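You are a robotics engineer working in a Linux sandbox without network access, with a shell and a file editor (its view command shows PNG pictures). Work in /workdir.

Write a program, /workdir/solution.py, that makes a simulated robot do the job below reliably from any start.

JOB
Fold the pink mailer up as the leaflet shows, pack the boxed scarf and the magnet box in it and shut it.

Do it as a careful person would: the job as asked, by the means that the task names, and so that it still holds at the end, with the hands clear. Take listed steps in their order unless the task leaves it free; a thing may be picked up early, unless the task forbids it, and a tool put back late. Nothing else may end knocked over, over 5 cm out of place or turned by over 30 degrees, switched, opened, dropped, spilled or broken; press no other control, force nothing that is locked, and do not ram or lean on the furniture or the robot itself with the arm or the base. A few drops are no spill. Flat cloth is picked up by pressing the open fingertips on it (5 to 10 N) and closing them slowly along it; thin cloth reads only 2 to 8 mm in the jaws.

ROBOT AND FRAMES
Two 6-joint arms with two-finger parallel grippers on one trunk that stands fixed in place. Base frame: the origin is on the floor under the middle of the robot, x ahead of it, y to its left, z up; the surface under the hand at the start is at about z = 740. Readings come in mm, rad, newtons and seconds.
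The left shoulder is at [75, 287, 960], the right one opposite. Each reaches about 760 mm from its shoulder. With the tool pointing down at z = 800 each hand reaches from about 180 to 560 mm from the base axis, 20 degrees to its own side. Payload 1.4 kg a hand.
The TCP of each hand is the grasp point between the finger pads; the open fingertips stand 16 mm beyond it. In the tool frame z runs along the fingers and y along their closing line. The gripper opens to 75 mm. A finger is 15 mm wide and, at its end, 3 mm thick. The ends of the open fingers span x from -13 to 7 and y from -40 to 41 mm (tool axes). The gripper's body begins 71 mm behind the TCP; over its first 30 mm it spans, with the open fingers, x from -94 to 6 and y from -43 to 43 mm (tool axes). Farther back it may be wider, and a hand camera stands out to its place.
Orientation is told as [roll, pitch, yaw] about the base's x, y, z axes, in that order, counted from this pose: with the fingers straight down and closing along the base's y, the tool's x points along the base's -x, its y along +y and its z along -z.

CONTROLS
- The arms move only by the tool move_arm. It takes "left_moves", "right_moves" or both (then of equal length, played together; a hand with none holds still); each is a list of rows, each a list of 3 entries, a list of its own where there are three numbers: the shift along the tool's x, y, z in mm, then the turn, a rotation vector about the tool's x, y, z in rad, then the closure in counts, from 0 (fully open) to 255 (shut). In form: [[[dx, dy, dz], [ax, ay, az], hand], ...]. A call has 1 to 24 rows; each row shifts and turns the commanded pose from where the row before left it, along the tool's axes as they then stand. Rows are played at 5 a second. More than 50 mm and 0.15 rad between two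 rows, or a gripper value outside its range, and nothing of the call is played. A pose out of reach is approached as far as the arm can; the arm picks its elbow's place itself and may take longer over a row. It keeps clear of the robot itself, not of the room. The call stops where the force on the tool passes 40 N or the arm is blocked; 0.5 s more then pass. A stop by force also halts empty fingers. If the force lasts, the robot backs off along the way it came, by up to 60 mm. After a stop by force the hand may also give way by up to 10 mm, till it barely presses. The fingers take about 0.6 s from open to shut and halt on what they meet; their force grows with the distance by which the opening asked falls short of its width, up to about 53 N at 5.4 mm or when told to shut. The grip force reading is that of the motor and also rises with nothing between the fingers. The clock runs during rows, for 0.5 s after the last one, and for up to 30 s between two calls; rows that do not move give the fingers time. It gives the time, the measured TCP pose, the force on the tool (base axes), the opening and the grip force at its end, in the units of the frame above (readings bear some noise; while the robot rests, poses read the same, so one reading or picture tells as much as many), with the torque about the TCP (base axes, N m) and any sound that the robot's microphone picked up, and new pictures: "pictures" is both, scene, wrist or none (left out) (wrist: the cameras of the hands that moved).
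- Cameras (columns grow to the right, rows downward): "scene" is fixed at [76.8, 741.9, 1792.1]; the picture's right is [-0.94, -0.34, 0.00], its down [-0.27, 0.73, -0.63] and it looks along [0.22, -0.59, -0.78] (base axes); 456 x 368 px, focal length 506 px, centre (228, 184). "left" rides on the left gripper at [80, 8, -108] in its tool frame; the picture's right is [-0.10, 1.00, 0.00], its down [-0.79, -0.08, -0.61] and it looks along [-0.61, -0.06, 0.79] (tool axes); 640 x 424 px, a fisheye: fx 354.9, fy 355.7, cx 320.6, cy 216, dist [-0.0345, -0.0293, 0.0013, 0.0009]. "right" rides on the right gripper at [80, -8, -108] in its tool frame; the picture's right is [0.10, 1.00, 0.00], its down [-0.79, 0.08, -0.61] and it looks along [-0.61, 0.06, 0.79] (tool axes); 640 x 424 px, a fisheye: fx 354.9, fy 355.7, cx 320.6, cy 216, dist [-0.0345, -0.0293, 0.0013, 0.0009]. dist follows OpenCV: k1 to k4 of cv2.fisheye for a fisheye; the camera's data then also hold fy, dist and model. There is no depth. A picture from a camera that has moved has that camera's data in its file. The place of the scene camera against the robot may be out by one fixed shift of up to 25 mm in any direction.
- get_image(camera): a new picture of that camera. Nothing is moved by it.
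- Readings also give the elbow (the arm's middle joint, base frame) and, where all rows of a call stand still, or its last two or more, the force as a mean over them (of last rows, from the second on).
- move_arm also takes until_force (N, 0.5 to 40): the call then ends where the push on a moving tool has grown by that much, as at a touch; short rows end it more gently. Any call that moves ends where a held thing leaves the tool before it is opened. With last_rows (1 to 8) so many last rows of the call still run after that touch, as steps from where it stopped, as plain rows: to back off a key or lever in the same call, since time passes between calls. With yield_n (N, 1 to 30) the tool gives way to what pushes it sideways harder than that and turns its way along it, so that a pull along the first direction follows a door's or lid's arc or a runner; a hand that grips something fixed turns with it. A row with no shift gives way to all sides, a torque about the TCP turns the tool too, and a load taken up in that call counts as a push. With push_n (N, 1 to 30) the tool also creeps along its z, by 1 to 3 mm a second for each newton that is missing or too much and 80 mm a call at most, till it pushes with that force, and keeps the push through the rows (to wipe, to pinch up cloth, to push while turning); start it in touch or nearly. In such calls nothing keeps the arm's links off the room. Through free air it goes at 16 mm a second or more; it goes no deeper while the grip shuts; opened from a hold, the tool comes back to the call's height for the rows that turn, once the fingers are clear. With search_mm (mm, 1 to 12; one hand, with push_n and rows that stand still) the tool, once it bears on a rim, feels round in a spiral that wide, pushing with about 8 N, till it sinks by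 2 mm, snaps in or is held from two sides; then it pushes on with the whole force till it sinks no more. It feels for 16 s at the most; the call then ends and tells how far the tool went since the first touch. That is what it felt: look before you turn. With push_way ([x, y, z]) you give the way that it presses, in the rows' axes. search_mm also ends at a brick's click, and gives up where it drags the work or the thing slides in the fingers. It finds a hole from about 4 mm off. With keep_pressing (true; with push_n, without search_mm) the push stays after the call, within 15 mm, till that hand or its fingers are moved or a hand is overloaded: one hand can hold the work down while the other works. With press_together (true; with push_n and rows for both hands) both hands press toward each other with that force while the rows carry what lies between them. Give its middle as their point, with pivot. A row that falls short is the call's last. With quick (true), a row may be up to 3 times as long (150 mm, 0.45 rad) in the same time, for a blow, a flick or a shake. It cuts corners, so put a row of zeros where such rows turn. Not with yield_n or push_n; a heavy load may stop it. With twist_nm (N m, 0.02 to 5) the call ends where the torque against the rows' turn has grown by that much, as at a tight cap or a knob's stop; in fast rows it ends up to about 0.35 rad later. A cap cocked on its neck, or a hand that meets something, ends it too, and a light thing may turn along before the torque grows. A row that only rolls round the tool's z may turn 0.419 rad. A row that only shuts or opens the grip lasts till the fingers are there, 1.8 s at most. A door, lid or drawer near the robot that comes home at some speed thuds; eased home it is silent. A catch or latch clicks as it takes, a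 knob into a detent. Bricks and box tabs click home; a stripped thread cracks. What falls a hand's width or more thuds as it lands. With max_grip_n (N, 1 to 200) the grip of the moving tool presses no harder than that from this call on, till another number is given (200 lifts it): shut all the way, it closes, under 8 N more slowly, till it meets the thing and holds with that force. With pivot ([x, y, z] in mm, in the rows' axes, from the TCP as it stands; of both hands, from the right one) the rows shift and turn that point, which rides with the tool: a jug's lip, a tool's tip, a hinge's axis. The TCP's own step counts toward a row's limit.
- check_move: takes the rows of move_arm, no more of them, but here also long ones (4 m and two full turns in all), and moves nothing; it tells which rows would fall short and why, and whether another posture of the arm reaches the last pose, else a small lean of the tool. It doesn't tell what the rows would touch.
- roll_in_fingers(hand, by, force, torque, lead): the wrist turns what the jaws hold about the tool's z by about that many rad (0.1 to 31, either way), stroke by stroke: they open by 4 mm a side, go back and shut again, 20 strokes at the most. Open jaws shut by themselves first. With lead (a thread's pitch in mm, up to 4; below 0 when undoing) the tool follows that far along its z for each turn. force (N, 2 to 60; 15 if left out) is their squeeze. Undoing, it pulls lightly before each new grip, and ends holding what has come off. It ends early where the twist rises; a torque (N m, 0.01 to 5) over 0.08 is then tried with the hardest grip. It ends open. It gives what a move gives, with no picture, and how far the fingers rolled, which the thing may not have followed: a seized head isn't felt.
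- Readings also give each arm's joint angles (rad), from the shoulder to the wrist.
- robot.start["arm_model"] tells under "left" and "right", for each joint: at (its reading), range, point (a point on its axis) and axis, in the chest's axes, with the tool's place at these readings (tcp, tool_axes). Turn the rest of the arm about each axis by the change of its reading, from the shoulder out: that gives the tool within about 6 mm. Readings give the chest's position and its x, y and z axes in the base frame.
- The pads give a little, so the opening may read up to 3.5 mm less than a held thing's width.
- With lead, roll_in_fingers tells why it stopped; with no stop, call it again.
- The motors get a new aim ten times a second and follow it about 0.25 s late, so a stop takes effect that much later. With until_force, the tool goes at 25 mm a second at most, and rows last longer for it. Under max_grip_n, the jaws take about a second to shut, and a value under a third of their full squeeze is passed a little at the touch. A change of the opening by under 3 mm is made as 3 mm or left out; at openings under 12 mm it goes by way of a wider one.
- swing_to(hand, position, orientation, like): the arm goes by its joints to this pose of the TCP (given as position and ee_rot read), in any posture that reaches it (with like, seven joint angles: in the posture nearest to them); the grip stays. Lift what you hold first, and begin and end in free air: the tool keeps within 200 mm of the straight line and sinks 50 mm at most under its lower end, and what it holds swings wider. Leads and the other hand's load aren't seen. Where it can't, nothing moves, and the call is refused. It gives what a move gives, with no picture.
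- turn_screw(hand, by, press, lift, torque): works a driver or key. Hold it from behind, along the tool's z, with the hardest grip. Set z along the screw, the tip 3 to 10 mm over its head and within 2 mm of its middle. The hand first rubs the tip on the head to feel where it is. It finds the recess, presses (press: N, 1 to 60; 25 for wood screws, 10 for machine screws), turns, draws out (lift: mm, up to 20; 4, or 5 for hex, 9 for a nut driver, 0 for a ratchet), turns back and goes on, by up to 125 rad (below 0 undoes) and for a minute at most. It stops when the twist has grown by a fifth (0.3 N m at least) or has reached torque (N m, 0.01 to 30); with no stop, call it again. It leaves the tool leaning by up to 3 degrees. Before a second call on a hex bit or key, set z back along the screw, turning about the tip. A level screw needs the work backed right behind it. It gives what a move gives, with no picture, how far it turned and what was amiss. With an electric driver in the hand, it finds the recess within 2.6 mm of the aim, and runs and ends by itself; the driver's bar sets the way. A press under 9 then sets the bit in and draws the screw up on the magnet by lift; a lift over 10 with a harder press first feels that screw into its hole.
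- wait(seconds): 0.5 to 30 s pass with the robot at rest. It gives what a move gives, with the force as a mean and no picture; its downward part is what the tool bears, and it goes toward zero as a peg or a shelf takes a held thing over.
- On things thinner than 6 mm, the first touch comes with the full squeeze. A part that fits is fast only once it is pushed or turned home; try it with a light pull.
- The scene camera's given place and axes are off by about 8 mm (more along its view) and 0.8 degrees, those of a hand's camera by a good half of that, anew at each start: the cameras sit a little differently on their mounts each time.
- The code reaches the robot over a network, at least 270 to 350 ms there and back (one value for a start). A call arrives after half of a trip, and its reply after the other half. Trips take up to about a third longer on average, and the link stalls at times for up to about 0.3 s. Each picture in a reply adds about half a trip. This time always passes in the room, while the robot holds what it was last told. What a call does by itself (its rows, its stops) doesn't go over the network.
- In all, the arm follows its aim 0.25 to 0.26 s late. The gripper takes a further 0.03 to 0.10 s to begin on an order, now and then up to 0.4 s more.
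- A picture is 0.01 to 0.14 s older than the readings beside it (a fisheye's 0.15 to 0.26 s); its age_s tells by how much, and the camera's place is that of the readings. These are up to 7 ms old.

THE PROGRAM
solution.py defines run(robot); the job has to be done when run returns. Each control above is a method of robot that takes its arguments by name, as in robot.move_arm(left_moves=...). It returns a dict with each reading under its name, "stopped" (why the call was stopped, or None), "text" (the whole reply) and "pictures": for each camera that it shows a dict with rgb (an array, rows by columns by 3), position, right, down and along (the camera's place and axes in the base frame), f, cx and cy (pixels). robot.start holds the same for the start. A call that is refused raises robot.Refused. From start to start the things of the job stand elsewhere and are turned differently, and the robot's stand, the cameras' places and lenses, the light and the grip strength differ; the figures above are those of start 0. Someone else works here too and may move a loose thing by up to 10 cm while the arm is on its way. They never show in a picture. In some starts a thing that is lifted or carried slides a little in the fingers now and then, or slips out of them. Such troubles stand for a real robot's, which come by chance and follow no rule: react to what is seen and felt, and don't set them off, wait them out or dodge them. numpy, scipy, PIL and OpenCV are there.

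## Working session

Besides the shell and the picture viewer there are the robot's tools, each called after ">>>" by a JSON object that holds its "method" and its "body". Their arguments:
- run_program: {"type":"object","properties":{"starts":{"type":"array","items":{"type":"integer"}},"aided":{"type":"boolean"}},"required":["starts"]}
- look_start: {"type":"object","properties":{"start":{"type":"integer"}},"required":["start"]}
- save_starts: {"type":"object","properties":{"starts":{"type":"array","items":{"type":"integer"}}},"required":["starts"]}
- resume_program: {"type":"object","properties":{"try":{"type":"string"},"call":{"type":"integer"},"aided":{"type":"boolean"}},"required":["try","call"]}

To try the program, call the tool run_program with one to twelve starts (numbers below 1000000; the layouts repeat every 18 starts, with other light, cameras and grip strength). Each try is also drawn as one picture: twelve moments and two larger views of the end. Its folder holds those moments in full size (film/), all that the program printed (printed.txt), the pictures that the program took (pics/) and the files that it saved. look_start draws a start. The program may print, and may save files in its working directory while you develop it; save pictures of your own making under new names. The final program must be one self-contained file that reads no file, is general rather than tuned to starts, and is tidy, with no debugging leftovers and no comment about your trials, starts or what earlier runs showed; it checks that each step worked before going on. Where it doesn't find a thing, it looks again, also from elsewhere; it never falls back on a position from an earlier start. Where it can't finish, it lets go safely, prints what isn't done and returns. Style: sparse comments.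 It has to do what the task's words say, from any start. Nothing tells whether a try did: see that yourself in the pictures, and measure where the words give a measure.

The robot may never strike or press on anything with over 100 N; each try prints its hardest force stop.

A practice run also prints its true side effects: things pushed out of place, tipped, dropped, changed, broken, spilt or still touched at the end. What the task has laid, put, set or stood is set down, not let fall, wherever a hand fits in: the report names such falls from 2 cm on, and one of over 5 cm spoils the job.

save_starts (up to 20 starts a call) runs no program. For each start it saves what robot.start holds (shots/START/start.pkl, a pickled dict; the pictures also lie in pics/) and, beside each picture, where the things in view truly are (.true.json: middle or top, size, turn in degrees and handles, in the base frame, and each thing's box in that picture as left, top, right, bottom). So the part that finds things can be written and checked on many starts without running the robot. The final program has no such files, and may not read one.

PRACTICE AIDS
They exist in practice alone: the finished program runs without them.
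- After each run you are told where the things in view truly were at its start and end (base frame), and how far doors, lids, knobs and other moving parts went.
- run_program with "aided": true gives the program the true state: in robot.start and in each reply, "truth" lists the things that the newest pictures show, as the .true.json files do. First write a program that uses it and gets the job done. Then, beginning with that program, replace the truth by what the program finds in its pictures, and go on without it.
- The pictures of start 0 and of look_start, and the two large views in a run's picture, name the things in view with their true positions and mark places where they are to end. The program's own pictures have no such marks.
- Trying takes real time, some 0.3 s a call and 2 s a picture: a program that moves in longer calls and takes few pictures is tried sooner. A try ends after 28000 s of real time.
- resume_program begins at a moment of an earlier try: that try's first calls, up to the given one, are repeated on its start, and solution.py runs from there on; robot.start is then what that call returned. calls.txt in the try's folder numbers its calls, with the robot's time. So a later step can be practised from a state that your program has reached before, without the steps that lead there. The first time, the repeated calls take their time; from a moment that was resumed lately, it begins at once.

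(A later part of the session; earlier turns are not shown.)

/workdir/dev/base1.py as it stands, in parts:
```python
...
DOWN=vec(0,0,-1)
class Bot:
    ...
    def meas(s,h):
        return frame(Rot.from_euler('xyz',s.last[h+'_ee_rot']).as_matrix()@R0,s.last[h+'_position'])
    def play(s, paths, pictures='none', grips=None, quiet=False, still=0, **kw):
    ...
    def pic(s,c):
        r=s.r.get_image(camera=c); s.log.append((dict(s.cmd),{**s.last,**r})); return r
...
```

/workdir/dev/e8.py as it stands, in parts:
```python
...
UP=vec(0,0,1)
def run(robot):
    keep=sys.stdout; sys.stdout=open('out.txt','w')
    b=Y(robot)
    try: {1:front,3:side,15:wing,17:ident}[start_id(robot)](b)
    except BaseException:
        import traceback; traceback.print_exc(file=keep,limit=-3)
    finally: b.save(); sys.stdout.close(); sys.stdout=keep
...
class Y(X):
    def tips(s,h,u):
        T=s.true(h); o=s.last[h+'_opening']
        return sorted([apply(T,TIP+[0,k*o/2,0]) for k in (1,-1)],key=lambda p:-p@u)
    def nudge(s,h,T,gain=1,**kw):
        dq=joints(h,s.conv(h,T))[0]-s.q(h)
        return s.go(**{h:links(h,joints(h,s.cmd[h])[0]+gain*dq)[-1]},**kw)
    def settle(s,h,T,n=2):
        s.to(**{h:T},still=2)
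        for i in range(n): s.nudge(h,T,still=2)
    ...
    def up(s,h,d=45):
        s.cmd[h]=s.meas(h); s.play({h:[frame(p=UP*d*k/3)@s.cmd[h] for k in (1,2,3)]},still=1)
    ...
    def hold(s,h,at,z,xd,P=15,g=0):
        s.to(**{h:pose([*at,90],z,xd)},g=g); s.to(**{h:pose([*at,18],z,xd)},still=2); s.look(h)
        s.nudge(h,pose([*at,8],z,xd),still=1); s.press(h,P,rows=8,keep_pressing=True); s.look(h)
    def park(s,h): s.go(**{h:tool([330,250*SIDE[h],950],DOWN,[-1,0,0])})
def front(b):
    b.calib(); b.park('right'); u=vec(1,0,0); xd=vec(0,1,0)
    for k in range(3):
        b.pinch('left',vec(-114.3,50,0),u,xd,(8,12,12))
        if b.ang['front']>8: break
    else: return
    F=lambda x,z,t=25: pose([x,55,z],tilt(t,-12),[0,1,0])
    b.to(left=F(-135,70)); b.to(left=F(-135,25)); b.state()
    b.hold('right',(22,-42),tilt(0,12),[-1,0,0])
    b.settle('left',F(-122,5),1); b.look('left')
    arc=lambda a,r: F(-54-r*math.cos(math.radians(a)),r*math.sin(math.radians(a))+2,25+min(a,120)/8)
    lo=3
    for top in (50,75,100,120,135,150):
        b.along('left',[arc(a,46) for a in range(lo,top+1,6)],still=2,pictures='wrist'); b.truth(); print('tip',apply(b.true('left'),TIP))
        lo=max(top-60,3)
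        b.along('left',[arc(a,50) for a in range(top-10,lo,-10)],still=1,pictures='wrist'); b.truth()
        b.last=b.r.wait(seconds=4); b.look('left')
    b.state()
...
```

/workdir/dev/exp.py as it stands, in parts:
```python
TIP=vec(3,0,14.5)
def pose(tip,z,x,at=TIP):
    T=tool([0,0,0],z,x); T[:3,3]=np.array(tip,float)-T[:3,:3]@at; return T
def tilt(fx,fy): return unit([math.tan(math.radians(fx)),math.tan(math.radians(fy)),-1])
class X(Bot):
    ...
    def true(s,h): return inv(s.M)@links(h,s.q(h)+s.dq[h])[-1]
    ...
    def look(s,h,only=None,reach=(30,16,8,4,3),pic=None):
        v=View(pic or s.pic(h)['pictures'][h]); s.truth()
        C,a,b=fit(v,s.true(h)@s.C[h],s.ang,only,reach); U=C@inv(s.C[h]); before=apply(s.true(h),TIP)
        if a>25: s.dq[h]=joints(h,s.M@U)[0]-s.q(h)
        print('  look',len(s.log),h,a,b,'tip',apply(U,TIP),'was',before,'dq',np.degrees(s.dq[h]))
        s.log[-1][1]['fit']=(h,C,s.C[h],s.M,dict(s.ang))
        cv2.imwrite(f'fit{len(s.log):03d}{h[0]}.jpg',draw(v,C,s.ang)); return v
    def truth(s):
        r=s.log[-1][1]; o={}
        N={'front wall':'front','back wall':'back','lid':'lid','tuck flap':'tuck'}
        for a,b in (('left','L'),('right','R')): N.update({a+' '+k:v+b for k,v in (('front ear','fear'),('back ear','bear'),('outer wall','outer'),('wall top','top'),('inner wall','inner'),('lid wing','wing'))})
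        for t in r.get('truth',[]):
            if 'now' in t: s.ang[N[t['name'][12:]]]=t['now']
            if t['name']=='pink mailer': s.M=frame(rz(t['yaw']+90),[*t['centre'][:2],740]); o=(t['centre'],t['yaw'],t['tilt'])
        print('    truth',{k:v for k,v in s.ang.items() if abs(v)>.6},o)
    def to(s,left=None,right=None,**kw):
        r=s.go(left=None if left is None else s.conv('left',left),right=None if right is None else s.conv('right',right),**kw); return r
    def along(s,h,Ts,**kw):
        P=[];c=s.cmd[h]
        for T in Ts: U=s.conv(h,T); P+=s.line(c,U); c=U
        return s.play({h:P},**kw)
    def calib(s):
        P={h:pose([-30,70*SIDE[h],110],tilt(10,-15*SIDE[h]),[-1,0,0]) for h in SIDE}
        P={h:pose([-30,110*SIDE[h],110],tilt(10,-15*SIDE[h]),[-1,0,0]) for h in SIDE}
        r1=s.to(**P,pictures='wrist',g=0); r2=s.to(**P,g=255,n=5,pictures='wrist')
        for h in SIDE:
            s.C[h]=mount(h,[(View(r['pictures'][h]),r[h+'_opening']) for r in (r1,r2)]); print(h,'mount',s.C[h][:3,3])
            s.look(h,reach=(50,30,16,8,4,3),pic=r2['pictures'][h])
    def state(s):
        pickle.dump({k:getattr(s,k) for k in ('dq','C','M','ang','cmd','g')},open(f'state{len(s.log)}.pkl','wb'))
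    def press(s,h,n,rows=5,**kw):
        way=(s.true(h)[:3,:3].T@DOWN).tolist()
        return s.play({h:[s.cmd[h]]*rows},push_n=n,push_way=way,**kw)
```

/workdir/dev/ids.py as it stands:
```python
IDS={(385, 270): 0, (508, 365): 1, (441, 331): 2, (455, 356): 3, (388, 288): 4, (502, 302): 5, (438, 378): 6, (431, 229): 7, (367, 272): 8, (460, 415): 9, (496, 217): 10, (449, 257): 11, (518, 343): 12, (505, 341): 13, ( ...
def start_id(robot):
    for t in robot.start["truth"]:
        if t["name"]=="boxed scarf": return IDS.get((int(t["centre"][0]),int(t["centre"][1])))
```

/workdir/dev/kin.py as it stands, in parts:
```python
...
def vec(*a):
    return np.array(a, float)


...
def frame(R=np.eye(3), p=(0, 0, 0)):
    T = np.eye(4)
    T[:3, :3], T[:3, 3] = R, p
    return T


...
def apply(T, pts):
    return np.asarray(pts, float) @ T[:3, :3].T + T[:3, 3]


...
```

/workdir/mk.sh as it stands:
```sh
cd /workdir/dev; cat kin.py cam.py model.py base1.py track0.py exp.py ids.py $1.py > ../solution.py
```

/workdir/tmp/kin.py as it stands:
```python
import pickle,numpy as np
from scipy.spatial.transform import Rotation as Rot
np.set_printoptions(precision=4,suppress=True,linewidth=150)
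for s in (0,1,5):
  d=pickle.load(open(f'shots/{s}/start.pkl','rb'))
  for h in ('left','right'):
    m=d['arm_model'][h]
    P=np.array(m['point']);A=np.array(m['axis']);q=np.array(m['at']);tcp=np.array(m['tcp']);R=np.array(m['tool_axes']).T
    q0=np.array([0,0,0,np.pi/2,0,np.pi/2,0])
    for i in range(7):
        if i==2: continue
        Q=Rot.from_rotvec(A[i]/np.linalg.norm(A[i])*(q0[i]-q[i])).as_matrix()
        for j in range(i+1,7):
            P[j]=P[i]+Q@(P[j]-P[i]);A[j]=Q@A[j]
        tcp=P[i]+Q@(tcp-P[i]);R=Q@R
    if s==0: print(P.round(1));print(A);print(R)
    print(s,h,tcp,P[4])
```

View /workdir/tmp/a.png

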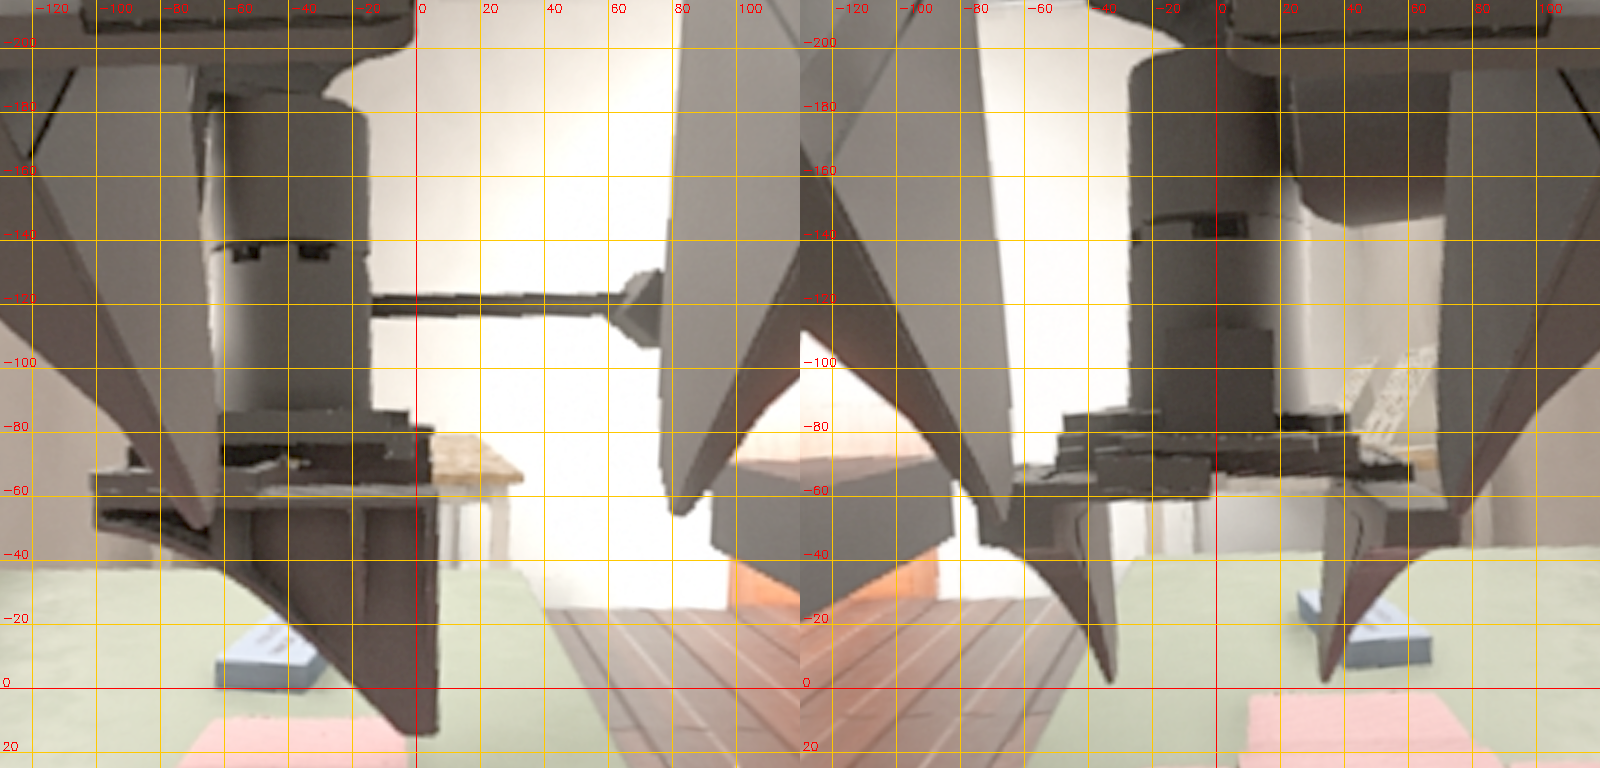

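```bash
cd /workdir; python - <<'EOF'
s=open('dev/e8.py').read()
head=s[:s.index('def front(b):')].replace("{1:front,3:side,15:wing,17:ident}","{1:front,3:side,15:ear}")
open('dev/y.py','w').write(head)
open('dev/e9.py','w').write(head+'''
def show(b,h='left',note=''):
    b.pic(h); b.truth(); print('   ',note,'tip',apply(b.true(h),TIP),'F',b.last[h+'_contact_force'])
def padlift(b,h,S,u,pre,stages,R=60):
    b.to(**{h:S(8,50)},g=0); b.to(**{h:S(6,14)},still=2); b.look(h)
    b.nudge(h,S(4,5),still=2); b.nudge(h,S(3,2),still=2); b.press(h,4,rows=5); b.look(h)
    print('tips',*b.tips(h,u))
    M=b.meas(h); w=b.M[:3,:3]
    b.play({h:[frame(p=w@u*pre*k/5)@M for k in range(1,6)]},push_n=4,push_way=(b.true(h)[:3,:3].T@DOWN).tolist(),still=1)
    b.cmd[h]=M=frame(p=w@u*pre)@M
    for A in stages:
        b.play({h:[frame(p=w@(u*R*(1-math.cos(math.radians(a)))+UP*(R*math.sin(math.radians(a))+2)))@M for a in A]},still=1)
        show(b,h,'lift %d'%A[-1])
def sweep(b,name,arc,tops,h='left',hold=0):
    for top in tops:
        lo=int(b.ang[name])-25
        b.along(h,[arc(lo,72),arc(lo,47)]+[arc(a,47) for a in range(lo+6,top-20,8)]+[arc(top-20,47)],still=1); show(b,h,'push')
        b.along(h,[arc(top-10,47),arc(top,47)],still=1); show(b,h,'top %d'%top)
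        if hold: b.last=b.r.wait(seconds=hold); show(b,h,'held')
        b.along(h,[arc(a,47) for a in range(top-10,top-65,-10)],still=1); show(b,h,'free')
        if top in tops[1::2]: b.last=b.r.wait(seconds=10); show(b,h,'later')
def front(b):
    b.calib(); b.park('left')
    b.hold('right',(15,-50),tilt(0,25),[0,-1,0],P=25)
    u=vec(1,0,0); z=tilt(5,-20); xd=vec(.15,1,0); at=vec(7,-37.5,14.5)
    S=lambda d,h: pose([-114.3-d,62,h],z,xd,at=at)
    for pre in (18,24):
        padlift(b,'left',S,u,pre,(range(3,22,3),range(24,46,3),range(48,64,3)))
        b.to(left=S(0,62),still=1); b.look('left')
        if b.ang['front']>25: break
    else: return
    b.state()
    arc=lambda a,r: pose([-54-r*math.cos(math.radians(a)),62,max(r*math.sin(math.radians(a)),6)],z,xd,at=at)
    sweep(b,'front',arc,(85,105,120,135))
    b.state()
def ear(b):
    b.calib(); b.park('left')
    b.hold('right',(-30,-30),tilt(0,25),[0,-1,0],P=20)
    u=vec(0,-1,0); z=tilt(15,-5); xd=vec(-1,-.15,0); at=vec(7,37.5,14.5)
    b.up('right',30); b.hold('right',(-70,-10),tilt(0,30),[0,-1,0],P=20,g=255)
    S=lambda d,h: pose([-85,134.5+d,h],z,xd,at=at)
    for pre in (16,22):
        padlift(b,'left',S,u,pre,(range(4,25,4),range(28,65,4)),R=49)
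        b.to(left=S(0,55),still=1); b.look('left')
        if b.ang['fearL']>25: break
    else: return
    b.state()
    arc=lambda a,r: pose([-85,85.3+r*.8*math.cos(math.radians(a)),max(r*.8*math.sin(math.radians(a)),6)],z,xd,at=at)
    sweep(b,'fearL',arc,(85,105),hold=15); sweep(b,'fearL',arc,(125,145,165))
def side(b):
    b.calib(); b.park('left')
    b.hold('right',(0,-20),tilt(0,25),[0,-1,0],P=18)
    u=vec(0,-1,0); z=tilt(15,-5); xd=vec(-1,-.15,0); at=vec(7,37.5,14.5)
    S=lambda d,h: pose([-10,214.7+d,h],z,xd,at=at)
    for pre in (18,22):
        padlift(b,'left',S,u,pre,(range(3,22,3),range(24,46,3),range(48,64,3)),R=70)
        b.to(left=S(15,70),still=1); b.look('left')
        if b.ang['innerL']+b.ang['topL']>15: break
    else: return
    b.state()
    S=lambda y,z,t=40: pose([0,y,z],tilt(10,-t),[-1,0,0])
    b.to(left=S(240,50),g=255); b.settle('left',S(235,6),1); b.look('left')
    b.along('left',[S(y,6) for y in range(225,190,-10)],still=1); show(b)
    b.along('left',[S(y,6+(190-y)*.3) for y in range(185,160,-8)],still=1); show(b)
    b.along('left',[S(y,6+(190-y)*.4) for y in range(160,135,-8)],still=1); show(b)
    for A in (range(35,61,6),range(66,91,6),range(94,115,5)):
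        b.along('left',[S(88+48*math.cos(math.radians(a)),48*math.sin(math.radians(a))) for a in A],still=1); show(b)
    b.pic('scene')
    b.along('left',[S(y,30) for y in range(100,170,15)],still=1,pictures='both'); b.truth(); b.state()
''')
EOF
sh mk.sh e9; python -c "import solution"
```

```text
(no output)
```

>>> {"method": "run_program", "body": {"starts": [1,3,15], "aided": true}}

```text
start 1: the program ran to its end; ended at 66 s after 41 calls; force stops 0; side effects: mailer is still touched; picture: runs/011_start1/film.png
truly, at the start (base frame, mm): pink mailer middle [431.0, 20.0, 741.0], turned -90.0 degrees; boxed scarf middle [508.0, 365.0, 749.0], turned -76.0 degrees; pink mailer inside top [435.0, 20.0, 743.0], turned -90.0 degrees; magnet box middle [501.0, -305.0, 748.0], turned -91.0 degrees; pink mailer right front ear middle [348.0, -89.0, 741.0], turned to -0.0 degrees (shut 90.0, open 0.0); pink mailer front wall middle [347.0, 20.0, 741.0], turned to 0.0 degrees (shut 90.0, open 0.0); pink mailer right outer wall middle [431.0, -99.0, 741.0], turned to -0.0 degrees (shut 90.0, open 0.0); pink mailer right wall top middle [431.0, -133.0, 741.0], turned to 0.0 degrees (shut 90.0, open 0.0); pink mailer right inner wall middle [431.0, -166.0, 741.0], turned to 0.0 degrees (shut 90.0, open 0.0); pink mailer left front ear middle [348.0, 129.0, 741.0], turned to -0.0 degrees (shut 90.0, open 0.0); pink mailer right back ear middle [514.0, -88.0, 741.0], turned to 0.0 degrees (shut 90.0, open 0.0); pink mailer back wall middle [516.0, 20.0, 741.0], turned to -0.0 degrees (shut 90.0, open 0.0); pink mailer left outer wall middle [431.0, 139.0, 741.0], turned to -0.0 degrees (shut 90.0, open 0.0); pink mailer left wall top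 middle [431.0, 173.0, 741.0], turned to 0.0 degrees (shut 90.0, open 0.0); pink mailer left inner wall middle [431.0, 206.0, 741.0], turned to 0.0 degrees (shut 90.0, open 0.0); pink mailer left back ear middle [514.0, 129.0, 741.0], turned to 0.0 degrees (shut 90.0, open 0.0)
truly, at the end (base frame, mm): pink mailer middle [447.0, 28.0, 741.0], turned -94.0 degrees; boxed scarf middle [508.0, 365.0, 749.0], turned -76.0 degrees; pink mailer inside top [451.0, 27.0, 743.0], turned -94.0 degrees; pink mailer right outer wall middle [439.0, -91.0, 742.0], turned to 0.1 degrees (shut 90.0, open 0.0); pink mailer back wall middle [532.0, 22.0, 741.0], turned to 0.0 degrees (shut 90.0, open 0.0); pink mailer right back ear middle [523.0, -86.0, 742.0], turned to 0.1 degrees (shut 90.0, open 0.0); pink mailer left front ear middle [371.0, 141.0, 742.0], turned to 0.0 degrees (shut 90.0, open 0.0); pink mailer front wall middle [363.0, 33.0, 742.0], turned to 0.2 degrees (shut 90.0, open 0.0); pink mailer right wall top middle [437.0, -125.0, 742.0], turned to -0.0 degrees (shut 90.0, open 0.0); pink mailer right front ear middle [357.0, -76.0, 742.0], turned to 0.0 degrees (shut 90.0, open 0.0); pink mailer left outer wall middle [455.0, 146.0, 742.0], turned to 0.1 degrees (shut 90.0, open 0.0); pink mailer right inner wall middle [435.0, -158.0, 742.0], turned to -0.0 degrees (shut 90.0, open 0.0); pink mailer left wall top middle [457.0, 180.0, 742.0], turned to -0.1 degrees (shut 90.0, open 0.0); pink mailer right lid wing middle [608.0, -83.0, 742.0], turned to 0.0 degrees (shut 90.0, open 0.0); pink mailer lid middle [614.0, 17.0, 742.0], turned to 0.0 degrees (shut 90.0, open 0.0); pink mailer left inner wall middle [459.0, 213.0, 742.0], turned to -0.0 degrees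 (shut 90.0, open 0.0)
truly, parts that move: pink mailer right front ear turns from 90 (shut) to 0 (open) degrees: -0 at the start, -0 to -0 on the way, 0 at the end; pink mailer front wall turns from 90 (shut) to 0 (open) degrees: 0 at the start, 0 to 0.2 on the way, 0.2 at the end; pink mailer right outer wall turns from 90 (shut) to 0 (open) degrees: -0 at the start, -0 to 0.1 on the way, 0.1 at the end; pink mailer right wall top turns from 90 (shut) to 0 (open) degrees: 0 at the start, 0 to 0 on the way, -0 at the end; pink mailer right inner wall turns from 90 (shut) to 0 (open) degrees: 0 at the start, 0 to 0 on the way, -0 at the end; pink mailer left front ear turns from 90 (shut) to 0 (open) degrees: -0 at the start, -0 to -0 on the way, 0 at the end; pink mailer right back ear turns from 90 (shut) to 0 (open) degrees: 0 at the start, 0 to 0.1 on the way, 0.1 at the end; pink mailer back wall turns from 90 (shut) to 0 (open) degrees: -0 at the start, -0 to -0 on the way, 0 at the end

start 3: the program ran to its end; ended at 67 s after 43 calls; force stops 0; side effects: mailer is still touched; mailer left inner is still touched; picture: runs/011_start3/film.png
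truly, at the start (base frame, mm): pink mailer middle [431.0, 20.0, 741.0], turned -90.0 degrees; boxed scarf middle [455.0, 356.0, 749.0], turned -77.0 degrees; pink mailer inside top [435.0, 20.0, 743.0], turned -90.0 degrees; magnet box middle [462.0, -308.0, 748.0], turned -95.0 degrees; pink mailer right front ear middle [348.0, -89.0, 741.0], turned to -0.0 degrees (shut 90.0, open 0.0); pink mailer front wall middle [347.0, 20.0, 741.0], turned to 0.0 degrees (shut 90.0, open 0.0); pink mailer right outer wall middle [431.0, -99.0, 741.0], turned to -0.0 degrees (shut 90.0, open 0.0); pink mailer right wall top middle [431.0, -133.0, 741.0], turned to 0.0 degrees (shut 90.0, open 0.0); pink mailer right inner wall middle [431.0, -166.0, 741.0], turned to 0.0 degrees (shut 90.0, open 0.0); pink mailer left front ear middle [348.0, 129.0, 741.0], turned to -0.0 degrees (shut 90.0, open 0.0); pink mailer right back ear middle [514.0, -89.0, 741.0], turned to 0.0 degrees (shut 90.0, open 0.0); pink mailer back wall middle [516.0, 20.0, 741.0], turned to -0.0 degrees (shut 90.0, open 0.0); pink mailer left outer wall middle [431.0, 139.0, 741.0], turned to -0.0 degrees (shut 90.0, open 0.0); pink mailer left inner wall middle [431.0, 206.0, 741.0], turned to 0.0 degrees (shut 90.0, open 0.0); pink mailer left wall top middle [431.0, 173.0, 741.0], turned to 0.0 degrees (shut 90.0, open 0.0); pink mailer right lid wing middle [599.0, -79.0, 741.0], turned to 0.0 degrees (shut 90.0, open 0.0)
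truly, at the end (base frame, mm): pink mailer middle [433.0, 20.0, 741.0], turned -90.0 degrees; boxed scarf middle [455.0, 356.0, 749.0], turned -77.0 degrees; pink mailer inside top [437.0, 20.0, 743.0], turned -90.0 degrees; magnet box middle [462.0, -308.0, 748.0], turned -95.0 degrees; pink mailer left inner wall middle [432.0, 195.0, 768.0], turned to 3.2 degrees (shut 90.0, open 0.0); pink mailer left wall top middle [432.0, 172.0, 744.0], turned to 42.5 degrees (shut 90.0, open 0.0); pink mailer left outer wall middle [432.0, 139.0, 741.0], turned to -0.0 degrees (shut 90.0, open 0.0); pink mailer back wall middle [517.0, 20.0, 741.0], turned to 0.0 degrees (shut 90.0, open 0.0); pink mailer front wall middle [348.0, 19.0, 742.0], turned to -0.0 degrees (shut 90.0, open 0.0); pink mailer right outer wall middle [433.0, -99.0, 742.0], turned to 0.0 degrees (shut 90.0, open 0.0); pink mailer left back ear middle [515.0, 129.0, 742.0], turned to 0.0 degrees (shut 90.0, open 0.0); pink mailer left front ear middle [349.0, 128.0, 742.0], turned to -0.0 degrees (shut 90.0, open 0.0); pink mailer right back ear middle [516.0, -88.0, 742.0], turned to 0.0 degrees (shut 90.0, open 0.0); pink mailer right front ear middle [350.0, -89.0, 741.0], turned to 0.0 degrees (shut 90.0, open 0.0); pink mailer right wall top middle [433.0, -133.0, 742.0], turned to -0.0 degrees (shut 90.0, open 0.0); pink mailer right inner wall middle [434.0, -166.0, 742.0], turned to -0.0 degrees (shut 90.0, open 0.0)
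truly, parts that move: pink mailer right front ear turns from 90 (shut) to 0 (open) degrees: -0 at the start, -0 to -0 on the way, 0 at the end; pink mailer front wall turns from 90 (shut) to 0 (open) degrees: 0 at the start, 0 to 0 on the way, -0 at the end; pink mailer right outer wall turns from 90 (shut) to 0 (open) degrees: -0 at the start, -0 to -0 on the way, 0 at the end; pink mailer right wall top turns from 90 (shut) to 0 (open) degrees: 0 at the start, 0 to 0 on the way, -0 at the end; pink mailer right inner wall turns from 90 (shut) to 0 (open) degrees: 0 at the start, 0 to 0 on the way, -0 at the end; pink mailer left front ear turns from 90 (shut) to 0 (open) degrees: -0 at the start, -0 to -0 on the way, -0 at the end; pink mailer right back ear turns from 90 (shut) to 0 (open) degrees: 0 at the start, 0 to 0 on the way, 0 at the end; pink mailer back wall turns from 90 (shut) to 0 (open) degrees: -0 at the start, -0 to -0 on the way, 0 at the end

start 15: the program ran to its end; ended at 66 s after 44 calls; force stops 0; side effects: mailer front is still touched; picture: runs/011_start15/film.png
truly, at the start (base frame, mm): pink mailer middle [431.0, 20.0, 741.0], turned -90.0 degrees; boxed scarf middle [498.0, 335.0, 749.0], turned -117.0 degrees; pink mailer inside top [435.0, 20.0, 743.0], turned -90.0 degrees; magnet box middle [469.0, -305.0, 748.0], turned -101.0 degrees; pink mailer right front ear middle [348.0, -89.0, 741.0], turned to -0.0 degrees (shut 90.0, open 0.0); pink mailer left front ear middle [348.0, 129.0, 741.0], turned to -0.0 degrees (shut 90.0, open 0.0); pink mailer front wall middle [347.0, 20.0, 741.0], turned to 0.0 degrees (shut 90.0, open 0.0); pink mailer right outer wall middle [431.0, -99.0, 741.0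], turned to -0.0 degrees (shut 90.0, open 0.0); pink mailer right wall top middle [431.0, -133.0, 741.0], turned to 0.0 degrees (shut 90.0, open 0.0); pink mailer left outer wall middle [431.0, 139.0, 741.0], turned to -0.0 degrees (shut 90.0, open 0.0); pink mailer right inner wall middle [431.0, -166.0, 741.0], turned to 0.0 degrees (shut 90.0, open 0.0); pink mailer left wall top middle [431.0, 173.0, 741.0], turned to 0.0 degrees (shut 90.0, open 0.0); pink mailer left inner wall middle [431.0, 206.0, 741.0], turned to 0.0 degrees (shut 90.0, open 0.0); pink mailer right back ear middle [514.0, -88.0, 741.0], turned to 0.0 degrees (shut 90.0, open 0.0); pink mailer left back ear middle [514.0, 129.0, 741.0], turned to 0.0 degrees (shut 90.0, open 0.0); pink mailer back wall middle [516.0, 20.0, 741.0], turned to -0.0 degrees (shut 90.0, open 0.0)
truly, at the end (base frame, mm): pink mailer middle [433.0, 30.0, 742.0], turned -91.0 degrees; boxed scarf middle [498.0, 335.0, 749.0], turned -117.0 degrees; pink mailer inside top [437.0, 30.0, 743.0], turned -91.0 degrees; magnet box middle [469.0, -305.0, 748.0], turned -101.0 degrees; pink mailer front wall middle [349.0, 31.0, 741.0], turned to 0.0 degrees (shut 90.0, open 0.0); pink mailer left front ear middle [352.0, 140.0, 744.0], turned to 7.0 degrees (shut 90.0, open 0.0); pink mailer right front ear middle [348.0, -78.0, 742.0], turned to 0.0 degrees (shut 90.0, open 0.0); pink mailer left outer wall middle [435.0, 149.0, 742.0], turned to 0.0 degrees (shut 90.0, open 0.0); pink mailer left wall top middle [436.0, 182.0, 742.0], turned to -0.0 degrees (shut 90.0, open 0.0); pink mailer right outer wall middle [431.0, -89.0, 742.0], turned to 0.0 degrees (shut 90.0, open 0.0); pink mailer left inner wall middle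 [436.0, 216.0, 742.0], turned to -0.0 degrees (shut 90.0, open 0.0); pink mailer back wall middle [518.0, 28.0, 742.0], turned to -0.0 degrees (shut 90.0, open 0.0); pink mailer right wall top middle [431.0, -123.0, 742.0], turned to -0.0 degrees (shut 90.0, open 0.0); pink mailer left back ear middle [518.0, 137.0, 742.0], turned to 0.0 degrees (shut 90.0, open 0.0); pink mailer right inner wall middle [430.0, -156.0, 742.0], turned to -0.0 degrees (shut 90.0, open 0.0); pink mailer lid middle [601.0, 27.0, 742.0], turned to 0.0 degrees (shut 90.0, open 0.0)
truly, parts that move: pink mailer right front ear turns from 90 (shut) to 0 (open) degrees: -0 at the start, -0 to -0 on the way, 0 at the end; pink mailer left front ear turns from 90 (shut) to 0 (open) degrees: -0 at the start, -0 to 24 on the way, 7 at the end; pink mailer front wall turns from 90 (shut) to 0 (open) degrees: 0 at the start, 0 to 0 on the way, 0 at the end; pink mailer right outer wall turns from 90 (shut) to 0 (open) degrees: -0 at the start, -0 to -0 on the way, 0 at the end; pink mailer right wall top turns from 90 (shut) to 0 (open) degrees: 0 at the start, 0 to 0 on the way, -0 at the end; pink mailer left outer wall turns from 90 (shut) to 0 (open) degrees: -0 at the start, -0 to -0 on the way, 0 at the end; pink mailer right inner wall turns from 90 (shut) to 0 (open) degrees: 0 at the start, 0 to 0 on the way, -0 at the end; pink mailer left wall top turns from 90 (shut) to 0 (open) degrees: 0 at the start, 0 to 0 on the way, -0 at the end
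```

```bash
cd /workdir; for s in 1 3 15; do echo == $s; grep -E "truth|tip[s ]|grip|!|UNRE" runs/011_start$s/out.txt | grep -v look | cut -c1-170 | uniq | tail -n +2; done
```

```text
== 1
    truth {} ([431.0, 20.0, 742.0], -90.0, 0)
    truth {} ([431.0, 20.0, 741.0], -90.0, 0)
    truth {} ([432.0, 21.0, 741.0], -90.0, 0)
tips [-49.9  44.5  11.3] [-122.8   56.7    1.8]
    truth {} ([438.0, 23.0, 741.0], -91.0, 0)
    lift 21 tip [-87.7  54.8  22.5] F [-7.3, 0.0, -8.3]
    truth {} ([439.0, 24.0, 741.0], -91.0, 0)
    lift 45 tip [-58.2  46.8  48.1] F [0.9, -0.4, -2.5]
    truth {} ([439.0, 24.0, 741.0], -91.0, 0)
    lift 63 tip [-35.   42.6  64.5] F [-6.1, 2.5, 0.8]
    truth {} ([439.0, 24.0, 741.0], -91.0, 0)
tips [-49.1  47.4  11.6] [-122.2   59.2    2.1]
    truth {} ([446.0, 27.0, 741.0], -93.0, 0)
    lift 21 tip [-90.9  57.7  20.5] F [-9.3, 0.9, -9.4]
    truth {} ([447.0, 27.0, 741.0], -94.0, 0)
    lift 45 tip [-48.5  45.2  52.5] F [0.3, -1.7, -1.9]
    truth {} ([447.0, 27.0, 741.0], -94.0, 0)
    lift 63 tip [-26.4  43.6  68.3] F [-4.8, 2.1, 0.2]
    truth {} ([447.0, 28.0, 741.0], -94.0, 0)
== 3
tips [  5.2 144.3  11.8] [ -5.6 217.7   2.4]
    truth {'outerL': 3.5, 'topL': 6.2, 'innerL': 5.8} ([431.0, 20.0, 741.0], -90.0, 0)
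    lift 21 tip [ -0.1 173.3  27. ] F [0.3, 5.8, -2.6]
    truth {'topL': 28.7, 'innerL': 17.5} ([431.0, 20.0, 741.0], -90.0, 0)
    lift 45 tip [ -0.5 157.4  52.2] F [-0.6, 5.8, -1.1]
    truth {'topL': 49.3, 'innerL': 18.9} ([432.0, 20.0, 741.0], -90.0, 0)
    lift 63 tip [ -1.7 137.7  66.5] F [0.1, 4.3, 1.4]
    truth {'topL': 21.1, 'innerL': 4.8} ([432.0, 20.0, 741.0], -90.0, 0)
    truth {'topL': 21.5, 'innerL': 5.7} ([432.0, 20.0, 741.0], -90.0, 0)
     tip [ -0.3 196.4   3. ] F [0.4, 1.1, 0.9]
    truth {'outerL': 5.1, 'topL': 41.2, 'innerL': 13.8} ([432.0, 20.0, 741.0], -90.0, 0)
     tip [ -2.3 161.8   8.7] F [5.1, 2.5, -1.8]
    truth {'outerL': 4.8, 'topL': 55.1, 'innerL': 12.2} ([432.0, 20.0, 741.0], -90.0, 0)
     tip [ -2.3 151.2  13.7] F [3.6, 11.2, -1.2]
    truth {'outerL': 3.8, 'topL': 127.4, 'innerL': 12.1} ([432.0, 20.0, 741.0], -90.0, 0)
     tip [ -0.  116.   34.5] F [-1.5, 2.4, -1.7]
    truth {'outerL': 4.9, 'topL': 136.2, 'innerL': 12.6} ([432.0, 20.0, 741.0], -90.0, 0)
     tip [-2.5 88.7 42.2] F [0.7, 1.3, -2.9]
    truth {'outerL': 0.9, 'topL': 75.3, 'innerL': 6.5} ([433.0, 20.0, 741.0], -90.0, 0)
     tip [-1.9 66.7 43.7] F [-4.9, 1.2, 1.9]
    truth {'topL': 42.7, 'innerL': 3.1} ([433.0, 20.0, 741.0], -90.0, 0)
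== 15
    truth {} ([433.0, 22.0, 741.0], -90.0, 0)
    truth {} ([433.0, 23.0, 742.0], -90.0, 0)
tips [-69.4  64.6  10.9] [-80.8 138.2   1.9]
    truth {'fearL': 18.7} ([433.0, 23.0, 742.0], -90.0, 0)
    lift 24 tip [-75.7  93.   22.2] F [1.2, 4.6, -3.4]
    truth {'fearL': 4.7} ([433.0, 28.0, 742.0], -91.0, 0)
    lift 64 tip [-83.3  94.4  39.9] F [3.6, 15.0, -16.8]
    truth {'fearL': 4.7} ([433.0, 29.0, 741.0], -91.0, 0)
    truth {'fearL': 4.7} ([433.0, 29.0, 742.0], -91.0, 0)
tips [-70.2  65.4  11.4] [-81.1 139.    1.9]
    truth {'fearL': 24.0} ([433.0, 29.0, 742.0], -91.0, 0)
    lift 24 tip [-76.7  91.   21.9] F [2.3, 5.7, -5.6]
    truth {'fearL': 7.0} ([433.0, 29.0, 742.0], -91.0, 0)
    lift 64 tip [-86.3  98.3  40.5] F [-1.2, 17.4, -18.6]
    truth {'fearL': 7.0} ([433.0, 30.0, 742.0], -91.0, 0)
```

```bash
cd /workdir; python - <<'EOF'
s=open('dev/e9.py').read()
head=s[:s.index('def sweep(')].replace("{1:front,3:side,15:ear}","{1:front,3:earB,15:earA}")
open('dev/e10.py','w').write(head+'''
def cs(a): return math.cos(math.radians(a)),math.sin(math.radians(a))
def bend(b,name,arc,top,hold=0,later=0,h='left'):
    lo=max(int(b.ang[name])-20,8)
    b.along(h,[arc(a) for a in list(range(lo,top,10))+[top]],still=2); show(b,h,'top %d'%top)
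    if hold: b.last=b.r.wait(seconds=hold); show(b,h,'held %d'%hold)
    b.along(h,[arc(a) for a in list(range(top-10,max(int(top*.35)-20,8),-10))+[max(int(top*.35)-20,8)]],still=1); show(b,h,'free')
    if later: b.last=b.r.wait(seconds=later); show(b,h,'later')
def ear0(b):
    b.calib(); b.park('left')
    b.hold('right',(-15,-62),tilt(0,33),[0,-1,0],P=20)
    u=vec(0,-1,0); z=tilt(10,-5); xd=vec(-1,-.15,0); at=vec(7,37.5,14.5)
    S=lambda d,h: pose([-85,134.5+d,h],z,xd,at=at)
    for pre in (18,22):
        padlift(b,'left',S,u,pre,(range(4,25,4),range(28,53,4)),R=49)
        b.to(left=S(10,50),still=1); b.look('left')
        if b.ang['fearL']>12: break
    else: raise SystemExit
    def arc(a,r=36):
        c,s=cs(a); t=np.interp(a,[30,170],[50,0])
        return pose([-80,85.3+r*c+3*s,max(r*s-3*c+1.4,5)],tilt(10,-t),[-1,0,0])
    b.to(left=arc(30,90),g=255); b.settle('left',arc(3,70),1); b.look('left'); b.along('left',[arc(8,r) for r in (60,50,40,36)]); b.state()
    return arc
def earA(b):
    arc=ear0(b)
    for top,later in ((60,0),(90,15),(110,0),(130,0),(150,0),(175,15)): bend(b,'fearL',arc,top,later=later)
    P=lambda y,z,t=0: pose([-80,y,z],tilt(10,-t),[-1,0,0])
    b.along('left',[P(140,40,20),P(130,85),P(50,85),P(50,38)]); show(b)
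    for back in (60,30,5):
        Q=lambda a: P(85.3+38*cs(a)[0]-3*cs(a)[1],38*cs(a)[1]+2+3*cs(a)[0],np.interp(a,[0,90],[-10,-5]))
        b.along('left',[Q(a) for a in range(130,back-1,-5)],still=2); show(b,note='back')
        b.along('left',[Q(a) for a in range(back,131,10)],still=2); show(b,note='free')
def earB(b):
    arc=ear0(b)
    for top,hold in ((95,0),(95,0),(95,3),(95,10),(95,30),(135,0),(135,20)): bend(b,'fearL',arc,top,hold=hold)
def front(b):
    b.calib(); b.park('left')
    b.hold('right',(15,-65),tilt(0,38),[0,-1,0],P=25)
    u=vec(1,0,0); z=tilt(5,-22); xd=vec(.15,1,0); at=vec(7,-37.5,14.5)
    S=lambda d,h: pose([-114.3-d,72,h],z,xd,at=at)
    for pre in (20,26):
        padlift(b,'left',S,u,pre,(range(3,22,3),range(24,52,3)))
        b.to(left=S(10,62),still=1); b.look('left')
        if b.ang['front']>12: break
    else: return
    def arc(a,r=46):
        c,s=cs(a); t=np.interp(a,[30,170],[40,-5])
        return pose([-54-r*c-3*s,70,max(r*s-3*c+1.4,6)],tilt(t,-25),[0,1,0])
    b.to(left=arc(30,95),g=255); b.settle('left',arc(3,80),1); b.look('left'); b.along('left',[arc(8,r) for r in (70,60,50,46)]); b.state()
    for top in (60,90,120,150): bend(b,'front',arc,top)
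''')
EOF
sh mk.sh e10; python -c "import solution"; python -c "
import os
for g in ('egl','osmesa'):
    os.system('MUJOCO_GL=%s python -c \"import mujoco;m=mujoco.MjModel.from_xml_string(chr(60)+chr(109)+chr(117)+chr(106)+chr(111)+chr(99)+chr(111)+chr(47)+chr(62));mujoco.Renderer(m);print(1)\" 2>&1 | tail -1'%g)"
```

```text
AttributeError: 'NoneType' object has no attribute 'eglQueryString'
AttributeError: 'NoneType' object has no attribute 'glGetError'
```

>>> {"method": "run_program", "body": {"starts": [1,3,15], "aided": true}}

```text
start 1: the program ran to its end; ended at 61 s after 37 calls; force stops 0; side effects: mailer is still touched; mailer back is still touched; picture: runs/012_start1/film.png
truly, at the start (base frame, mm): pink mailer middle [431.0, 20.0, 741.0], turned -90.0 degrees; boxed scarf middle [508.0, 365.0, 749.0], turned -76.0 degrees; pink mailer inside top [435.0, 20.0, 743.0], turned -90.0 degrees; magnet box middle [501.0, -305.0, 748.0], turned -91.0 degrees; pink mailer right front ear middle [348.0, -89.0, 741.0], turned to -0.0 degrees (shut 90.0, open 0.0); pink mailer front wall middle [347.0, 20.0, 741.0], turned to 0.0 degrees (shut 90.0, open 0.0); pink mailer right outer wall middle [431.0, -99.0, 741.0], turned to -0.0 degrees (shut 90.0, open 0.0); pink mailer right wall top middle [431.0, -133.0, 741.0], turned to 0.0 degrees (shut 90.0, open 0.0); pink mailer right inner wall middle [431.0, -166.0, 741.0], turned to 0.0 degrees (shut 90.0, open 0.0); pink mailer left front ear middle [348.0, 129.0, 741.0], turned to -0.0 degrees (shut 90.0, open 0.0); pink mailer right back ear middle [514.0, -88.0, 741.0], turned to 0.0 degrees (shut 90.0, open 0.0); pink mailer back wall middle [516.0, 20.0, 741.0],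 turned to -0.0 degrees (shut 90.0, open 0.0); pink mailer left outer wall middle [431.0, 139.0, 741.0], turned to -0.0 degrees (shut 90.0, open 0.0); pink mailer left wall top middle [431.0, 173.0, 741.0], turned to 0.0 degrees (shut 90.0, open 0.0); pink mailer left inner wall middle [431.0, 206.0, 741.0], turned to 0.0 degrees (shut 90.0, open 0.0); pink mailer left back ear middle [514.0, 129.0, 741.0], turned to 0.0 degrees (shut 90.0, open 0.0)
truly, at the end (base frame, mm): pink mailer middle [442.0, 33.0, 741.0], turned -92.0 degrees; boxed scarf middle [508.0, 365.0, 749.0], turned -76.0 degrees; pink mailer inside top [446.0, 33.0, 743.0], turned -92.0 degrees; pink mailer right outer wall middle [437.0, -86.0, 742.0], turned to 0.0 degrees (shut 90.0, open 0.0); pink mailer right back ear middle [520.0, -79.0, 742.0], turned to 0.1 degrees (shut 90.0, open 0.0); pink mailer right wall top middle [435.0, -120.0, 742.0], turned to -0.0 degrees (shut 90.0, open 0.0); pink mailer left front ear middle [364.0, 145.0, 742.0], turned to -0.0 degrees (shut 90.0, open 0.0); pink mailer back wall middle [527.0, 29.0, 741.0], turned to 0.0 degrees (shut 90.0, open 0.0); pink mailer right front ear middle [354.0, -72.0, 742.0], turned to 0.0 degrees (shut 90.0, open 0.0); pink mailer front wall middle [358.0, 37.0, 742.0], turned to 0.3 degrees (shut 90.0, open 0.0); pink mailer right inner wall middle [434.0, -153.0, 742.0], turned to -0.0 degrees (shut 90.0, open 0.0); pink mailer left outer wall middle [447.0, 152.0, 742.0], turned to 0.0 degrees (shut 90.0, open 0.0); pink mailer left wall top middle [449.0, 186.0, 742.0], turned to -0.0 degrees (shut 90.0, open 0.0); pink mailer right lid wing middle [605.0, -73.0, 742.0], turned to 0.0 degrees (shut 90.0, open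 0.0); pink mailer lid middle [609.0, 26.0, 742.0], turned to -0.0 degrees (shut 90.0, open 0.0); pink mailer left inner wall middle [450.0, 219.0, 742.0], turned to -0.0 degrees (shut 90.0, open 0.0)
truly, parts that move: pink mailer right front ear turns from 90 (shut) to 0 (open) degrees: -0 at the start, -0 to -0 on the way, 0 at the end; pink mailer front wall turns from 90 (shut) to 0 (open) degrees: 0 at the start, 0 to 1 on the way, 0.3 at the end; pink mailer right outer wall turns from 90 (shut) to 0 (open) degrees: -0 at the start, -0 to -0 on the way, 0 at the end; pink mailer right wall top turns from 90 (shut) to 0 (open) degrees: 0 at the start, 0 to 0 on the way, -0 at the end; pink mailer right inner wall turns from 90 (shut) to 0 (open) degrees: 0 at the start, 0 to 0 on the way, -0 at the end; pink mailer left front ear turns from 90 (shut) to 0 (open) degrees: -0 at the start, -0 to -0 on the way, -0 at the end; pink mailer right back ear turns from 90 (shut) to 0 (open) degrees: 0 at the start, 0 to 0.1 on the way, 0.1 at the end; pink mailer back wall turns from 90 (shut) to 0 (open) degrees: -0 at the start, -0 to -0 on the way, 0 at the end

start 3: the program ran to its end; ended at 166 s after 64 calls; force stops 0; side effects: mailer is still touched; mailer front is still touched; picture: runs/012_start3/film.png
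truly, at the start (base frame, mm): pink mailer middle [431.0, 20.0, 741.0], turned -90.0 degrees; boxed scarf middle [455.0, 356.0, 749.0], turned -77.0 degrees; pink mailer inside top [435.0, 20.0, 743.0], turned -90.0 degrees; magnet box middle [462.0, -308.0, 748.0], turned -95.0 degrees; pink mailer right front ear middle [348.0, -89.0, 741.0], turned to -0.0 degrees (shut 90.0, open 0.0); pink mailer front wall middle [347.0, 20.0, 741.0], turned to 0.0 degrees (shut 90.0, open 0.0); pink mailer right outer wall middle [431.0, -99.0, 741.0], turned to -0.0 degrees (shut 90.0, open 0.0); pink mailer right wall top middle [431.0, -133.0, 741.0], turned to 0.0 degrees (shut 90.0, open 0.0); pink mailer right inner wall middle [431.0, -166.0, 741.0], turned to 0.0 degrees (shut 90.0, open 0.0); pink mailer left front ear middle [348.0, 129.0, 741.0], turned to -0.0 degrees (shut 90.0, open 0.0); pink mailer right back ear middle [514.0, -89.0, 741.0], turned to 0.0 degrees (shut 90.0, open 0.0); pink mailer back wall middle [516.0, 20.0, 741.0], turned to -0.0 degrees (shut 90.0, open 0.0); pink mailer left outer wall middle [431.0, 139.0, 741.0], turned to -0.0 degrees (shut 90.0, open 0.0); pink mailer left inner wall middle [431.0, 206.0, 741.0], turned to 0.0 degrees (shut 90.0, open 0.0); pink mailer left wall top middle [431.0, 173.0, 741.0], turned to 0.0 degrees (shut 90.0, open 0.0); pink mailer right lid wing middle [599.0, -79.0, 741.0], turned to 0.0 degrees (shut 90.0, open 0.0)
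truly, at the end (base frame, mm): pink mailer middle [434.0, 26.0, 741.0], turned -89.0 degrees; boxed scarf middle [455.0, 356.0, 749.0], turned -77.0 degrees; pink mailer inside top [438.0, 26.0, 743.0], turned -89.0 degrees; magnet box middle [462.0, -308.0, 748.0], turned -95.0 degrees; pink mailer left front ear middle [350.0, 114.0, 765.0], turned to 80.5 degrees (shut 90.0, open 0.0); pink mailer right outer wall middle [436.0, -93.0, 742.0], turned to 0.1 degrees (shut 90.0, open 0.0); pink mailer right front ear middle [352.0, -84.0, 742.0], turned to 0.0 degrees (shut 90.0, open 0.0); pink mailer left outer wall middle [432.0, 145.0, 742.0], turned to 0.1 degrees (shut 90.0, open 0.0); pink mailer right wall top middle [436.0, -127.0, 742.0], turned to -0.0 degrees (shut 90.0, open 0.0); pink mailer left wall top middle [432.0, 179.0, 742.0], turned to -0.0 degrees (shut 90.0, open 0.0); pink mailer front wall middle [350.0, 25.0, 741.0], turned to 0.0 degrees (shut 90.0, open 0.0); pink mailer left inner wall middle [431.0, 212.0, 742.0], turned to -0.0 degrees (shut 90.0, open 0.0); pink mailer right back ear middle [519.0, -81.0, 742.0], turned to 0.1 degrees (shut 90.0, open 0.0); pink mailer right inner wall middle [437.0, -160.0, 742.0], turned to -0.0 degrees (shut 90.0, open 0.0); pink mailer back wall middle [519.0, 27.0, 742.0], turned to 0.0 degrees (shut 90.0, open 0.0); pink mailer left back ear middle [516.0, 136.0, 742.0], turned to -0.0 degrees (shut 90.0, open 0.0)
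truly, parts that move: pink mailer right front ear turns from 90 (shut) to 0 (open) degrees: -0 at the start, -0 to -0 on the way, 0 at the end; pink mailer front wall turns from 90 (shut) to 0 (open) degrees: 0 at the start, 0 to 0.1 on the way, 0 at the end; pink mailer right outer wall turns from 90 (shut) to 0 (open) degrees: -0 at the start, -0 to 0.1 on the way, 0.1 at the end; pink mailer right wall top turns from 90 (shut) to 0 (open) degrees: 0 at the start, 0 to 0 on the way, -0 at the end; pink mailer right inner wall turns from 90 (shut) to 0 (open) degrees: 0 at the start, 0 to 0 on the way, -0 at the end; pink mailer left front ear turns from 90 (shut) to 0 (open) degrees: -0 at the start, -0 to 136.3 on the way, 80.5 at the end; pink mailer right back ear turns from 90 (shut) to 0 (open) degrees: 0 at the start, 0 to 0.1 on the way, 0.1 at the end; pink mailer back wall turns from 90 (shut) to 0 (open) degrees: -0 at the start, -0 to -0 on the way, 0 at the end

start 15: the program ran to its end; ended at 155 s after 71 calls; force stops 0; side effects: mailer is still touched; mailer front is still touched; picture: runs/012_start15/film.png
truly, at the start (base frame, mm): pink mailer middle [431.0, 20.0, 741.0], turned -90.0 degrees; boxed scarf middle [498.0, 335.0, 749.0], turned -117.0 degrees; pink mailer inside top [435.0, 20.0, 743.0], turned -90.0 degrees; magnet box middle [469.0, -305.0, 748.0], turned -101.0 degrees; pink mailer right front ear middle [348.0, -89.0, 741.0], turned to -0.0 degrees (shut 90.0, open 0.0); pink mailer left front ear middle [348.0, 129.0, 741.0], turned to -0.0 degrees (shut 90.0, open 0.0); pink mailer front wall middle [347.0, 20.0, 741.0], turned to 0.0 degrees (shut 90.0, open 0.0); pink mailer right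 outer wall middle [431.0, -99.0, 741.0], turned to -0.0 degrees (shut 90.0, open 0.0); pink mailer right wall top middle [431.0, -133.0, 741.0], turned to 0.0 degrees (shut 90.0, open 0.0); pink mailer left outer wall middle [431.0, 139.0, 741.0], turned to -0.0 degrees (shut 90.0, open 0.0); pink mailer right inner wall middle [431.0, -166.0, 741.0], turned to 0.0 degrees (shut 90.0, open 0.0); pink mailer left wall top middle [431.0, 173.0, 741.0], turned to 0.0 degrees (shut 90.0, open 0.0); pink mailer left inner wall middle [431.0, 206.0, 741.0], turned to 0.0 degrees (shut 90.0, open 0.0); pink mailer right back ear middle [514.0, -88.0, 741.0], turned to 0.0 degrees (shut 90.0, open 0.0); pink mailer left back ear middle [514.0, 129.0, 741.0], turned to 0.0 degrees (shut 90.0, open 0.0); pink mailer back wall middle [516.0, 20.0, 741.0], turned to -0.0 degrees (shut 90.0, open 0.0)
truly, at the end (base frame, mm): pink mailer middle [433.0, 26.0, 741.0], turned -90.0 degrees; boxed scarf middle [498.0, 335.0, 749.0], turned -117.0 degrees; pink mailer inside top [437.0, 26.0, 743.0], turned -90.0 degrees; magnet box middle [469.0, -305.0, 748.0], turned -101.0 degrees; pink mailer left front ear middle [350.0, 131.0, 754.0], turned to 31.3 degrees (shut 90.0, open 0.0); pink mailer right outer wall middle [434.0, -93.0, 742.0], turned to 0.1 degrees (shut 90.0, open 0.0); pink mailer front wall middle [349.0, 26.0, 742.0], turned to 0.0 degrees (shut 90.0, open 0.0); pink mailer right front ear middle [351.0, -83.0, 742.0], turned to 0.0 degrees (shut 90.0, open 0.0); pink mailer right wall top middle [434.0, -127.0, 742.0], turned to -0.0 degrees (shut 90.0, open 0.0); pink mailer left outer wall middle [433.0, 145.0, 742.0], turned to 0.0 degrees (shut 90.0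, open 0.0); pink mailer right back ear middle [517.0, -82.0, 742.0], turned to 0.0 degrees (shut 90.0, open 0.0); pink mailer right inner wall middle [434.0, -160.0, 742.0], turned to -0.0 degrees (shut 90.0, open 0.0); pink mailer left wall top middle [433.0, 179.0, 742.0], turned to -0.0 degrees (shut 90.0, open 0.0); pink mailer back wall middle [518.0, 27.0, 742.0], turned to 0.0 degrees (shut 90.0, open 0.0); pink mailer left inner wall middle [433.0, 212.0, 742.0], turned to -0.0 degrees (shut 90.0, open 0.0); pink mailer left back ear middle [516.0, 135.0, 742.0], turned to -0.0 degrees (shut 90.0, open 0.0)
truly, parts that move: pink mailer right front ear turns from 90 (shut) to 0 (open) degrees: -0 at the start, -0 to -0 on the way, 0 at the end; pink mailer left front ear turns from 90 (shut) to 0 (open) degrees: -0 at the start, -0 to 172 on the way, 31.3 at the end; pink mailer front wall turns from 90 (shut) to 0 (open) degrees: 0 at the start, 0 to 0.4 on the way, 0 at the end; pink mailer right outer wall turns from 90 (shut) to 0 (open) degrees: -0 at the start, -0 to 0.1 on the way, 0.1 at the end; pink mailer right wall top turns from 90 (shut) to 0 (open) degrees: 0 at the start, 0 to 0 on the way, -0 at the end; pink mailer left outer wall turns from 90 (shut) to 0 (open) degrees: -0 at the start, -0 to 0.1 on the way, 0 at the end; pink mailer right inner wall turns from 90 (shut) to 0 (open) degrees: 0 at the start, 0 to 0 on the way, -0 at the end; pink mailer left wall top turns from 90 (shut) to 0 (open) degrees: 0 at the start, 0 to 0 on the way, -0 at the end
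```

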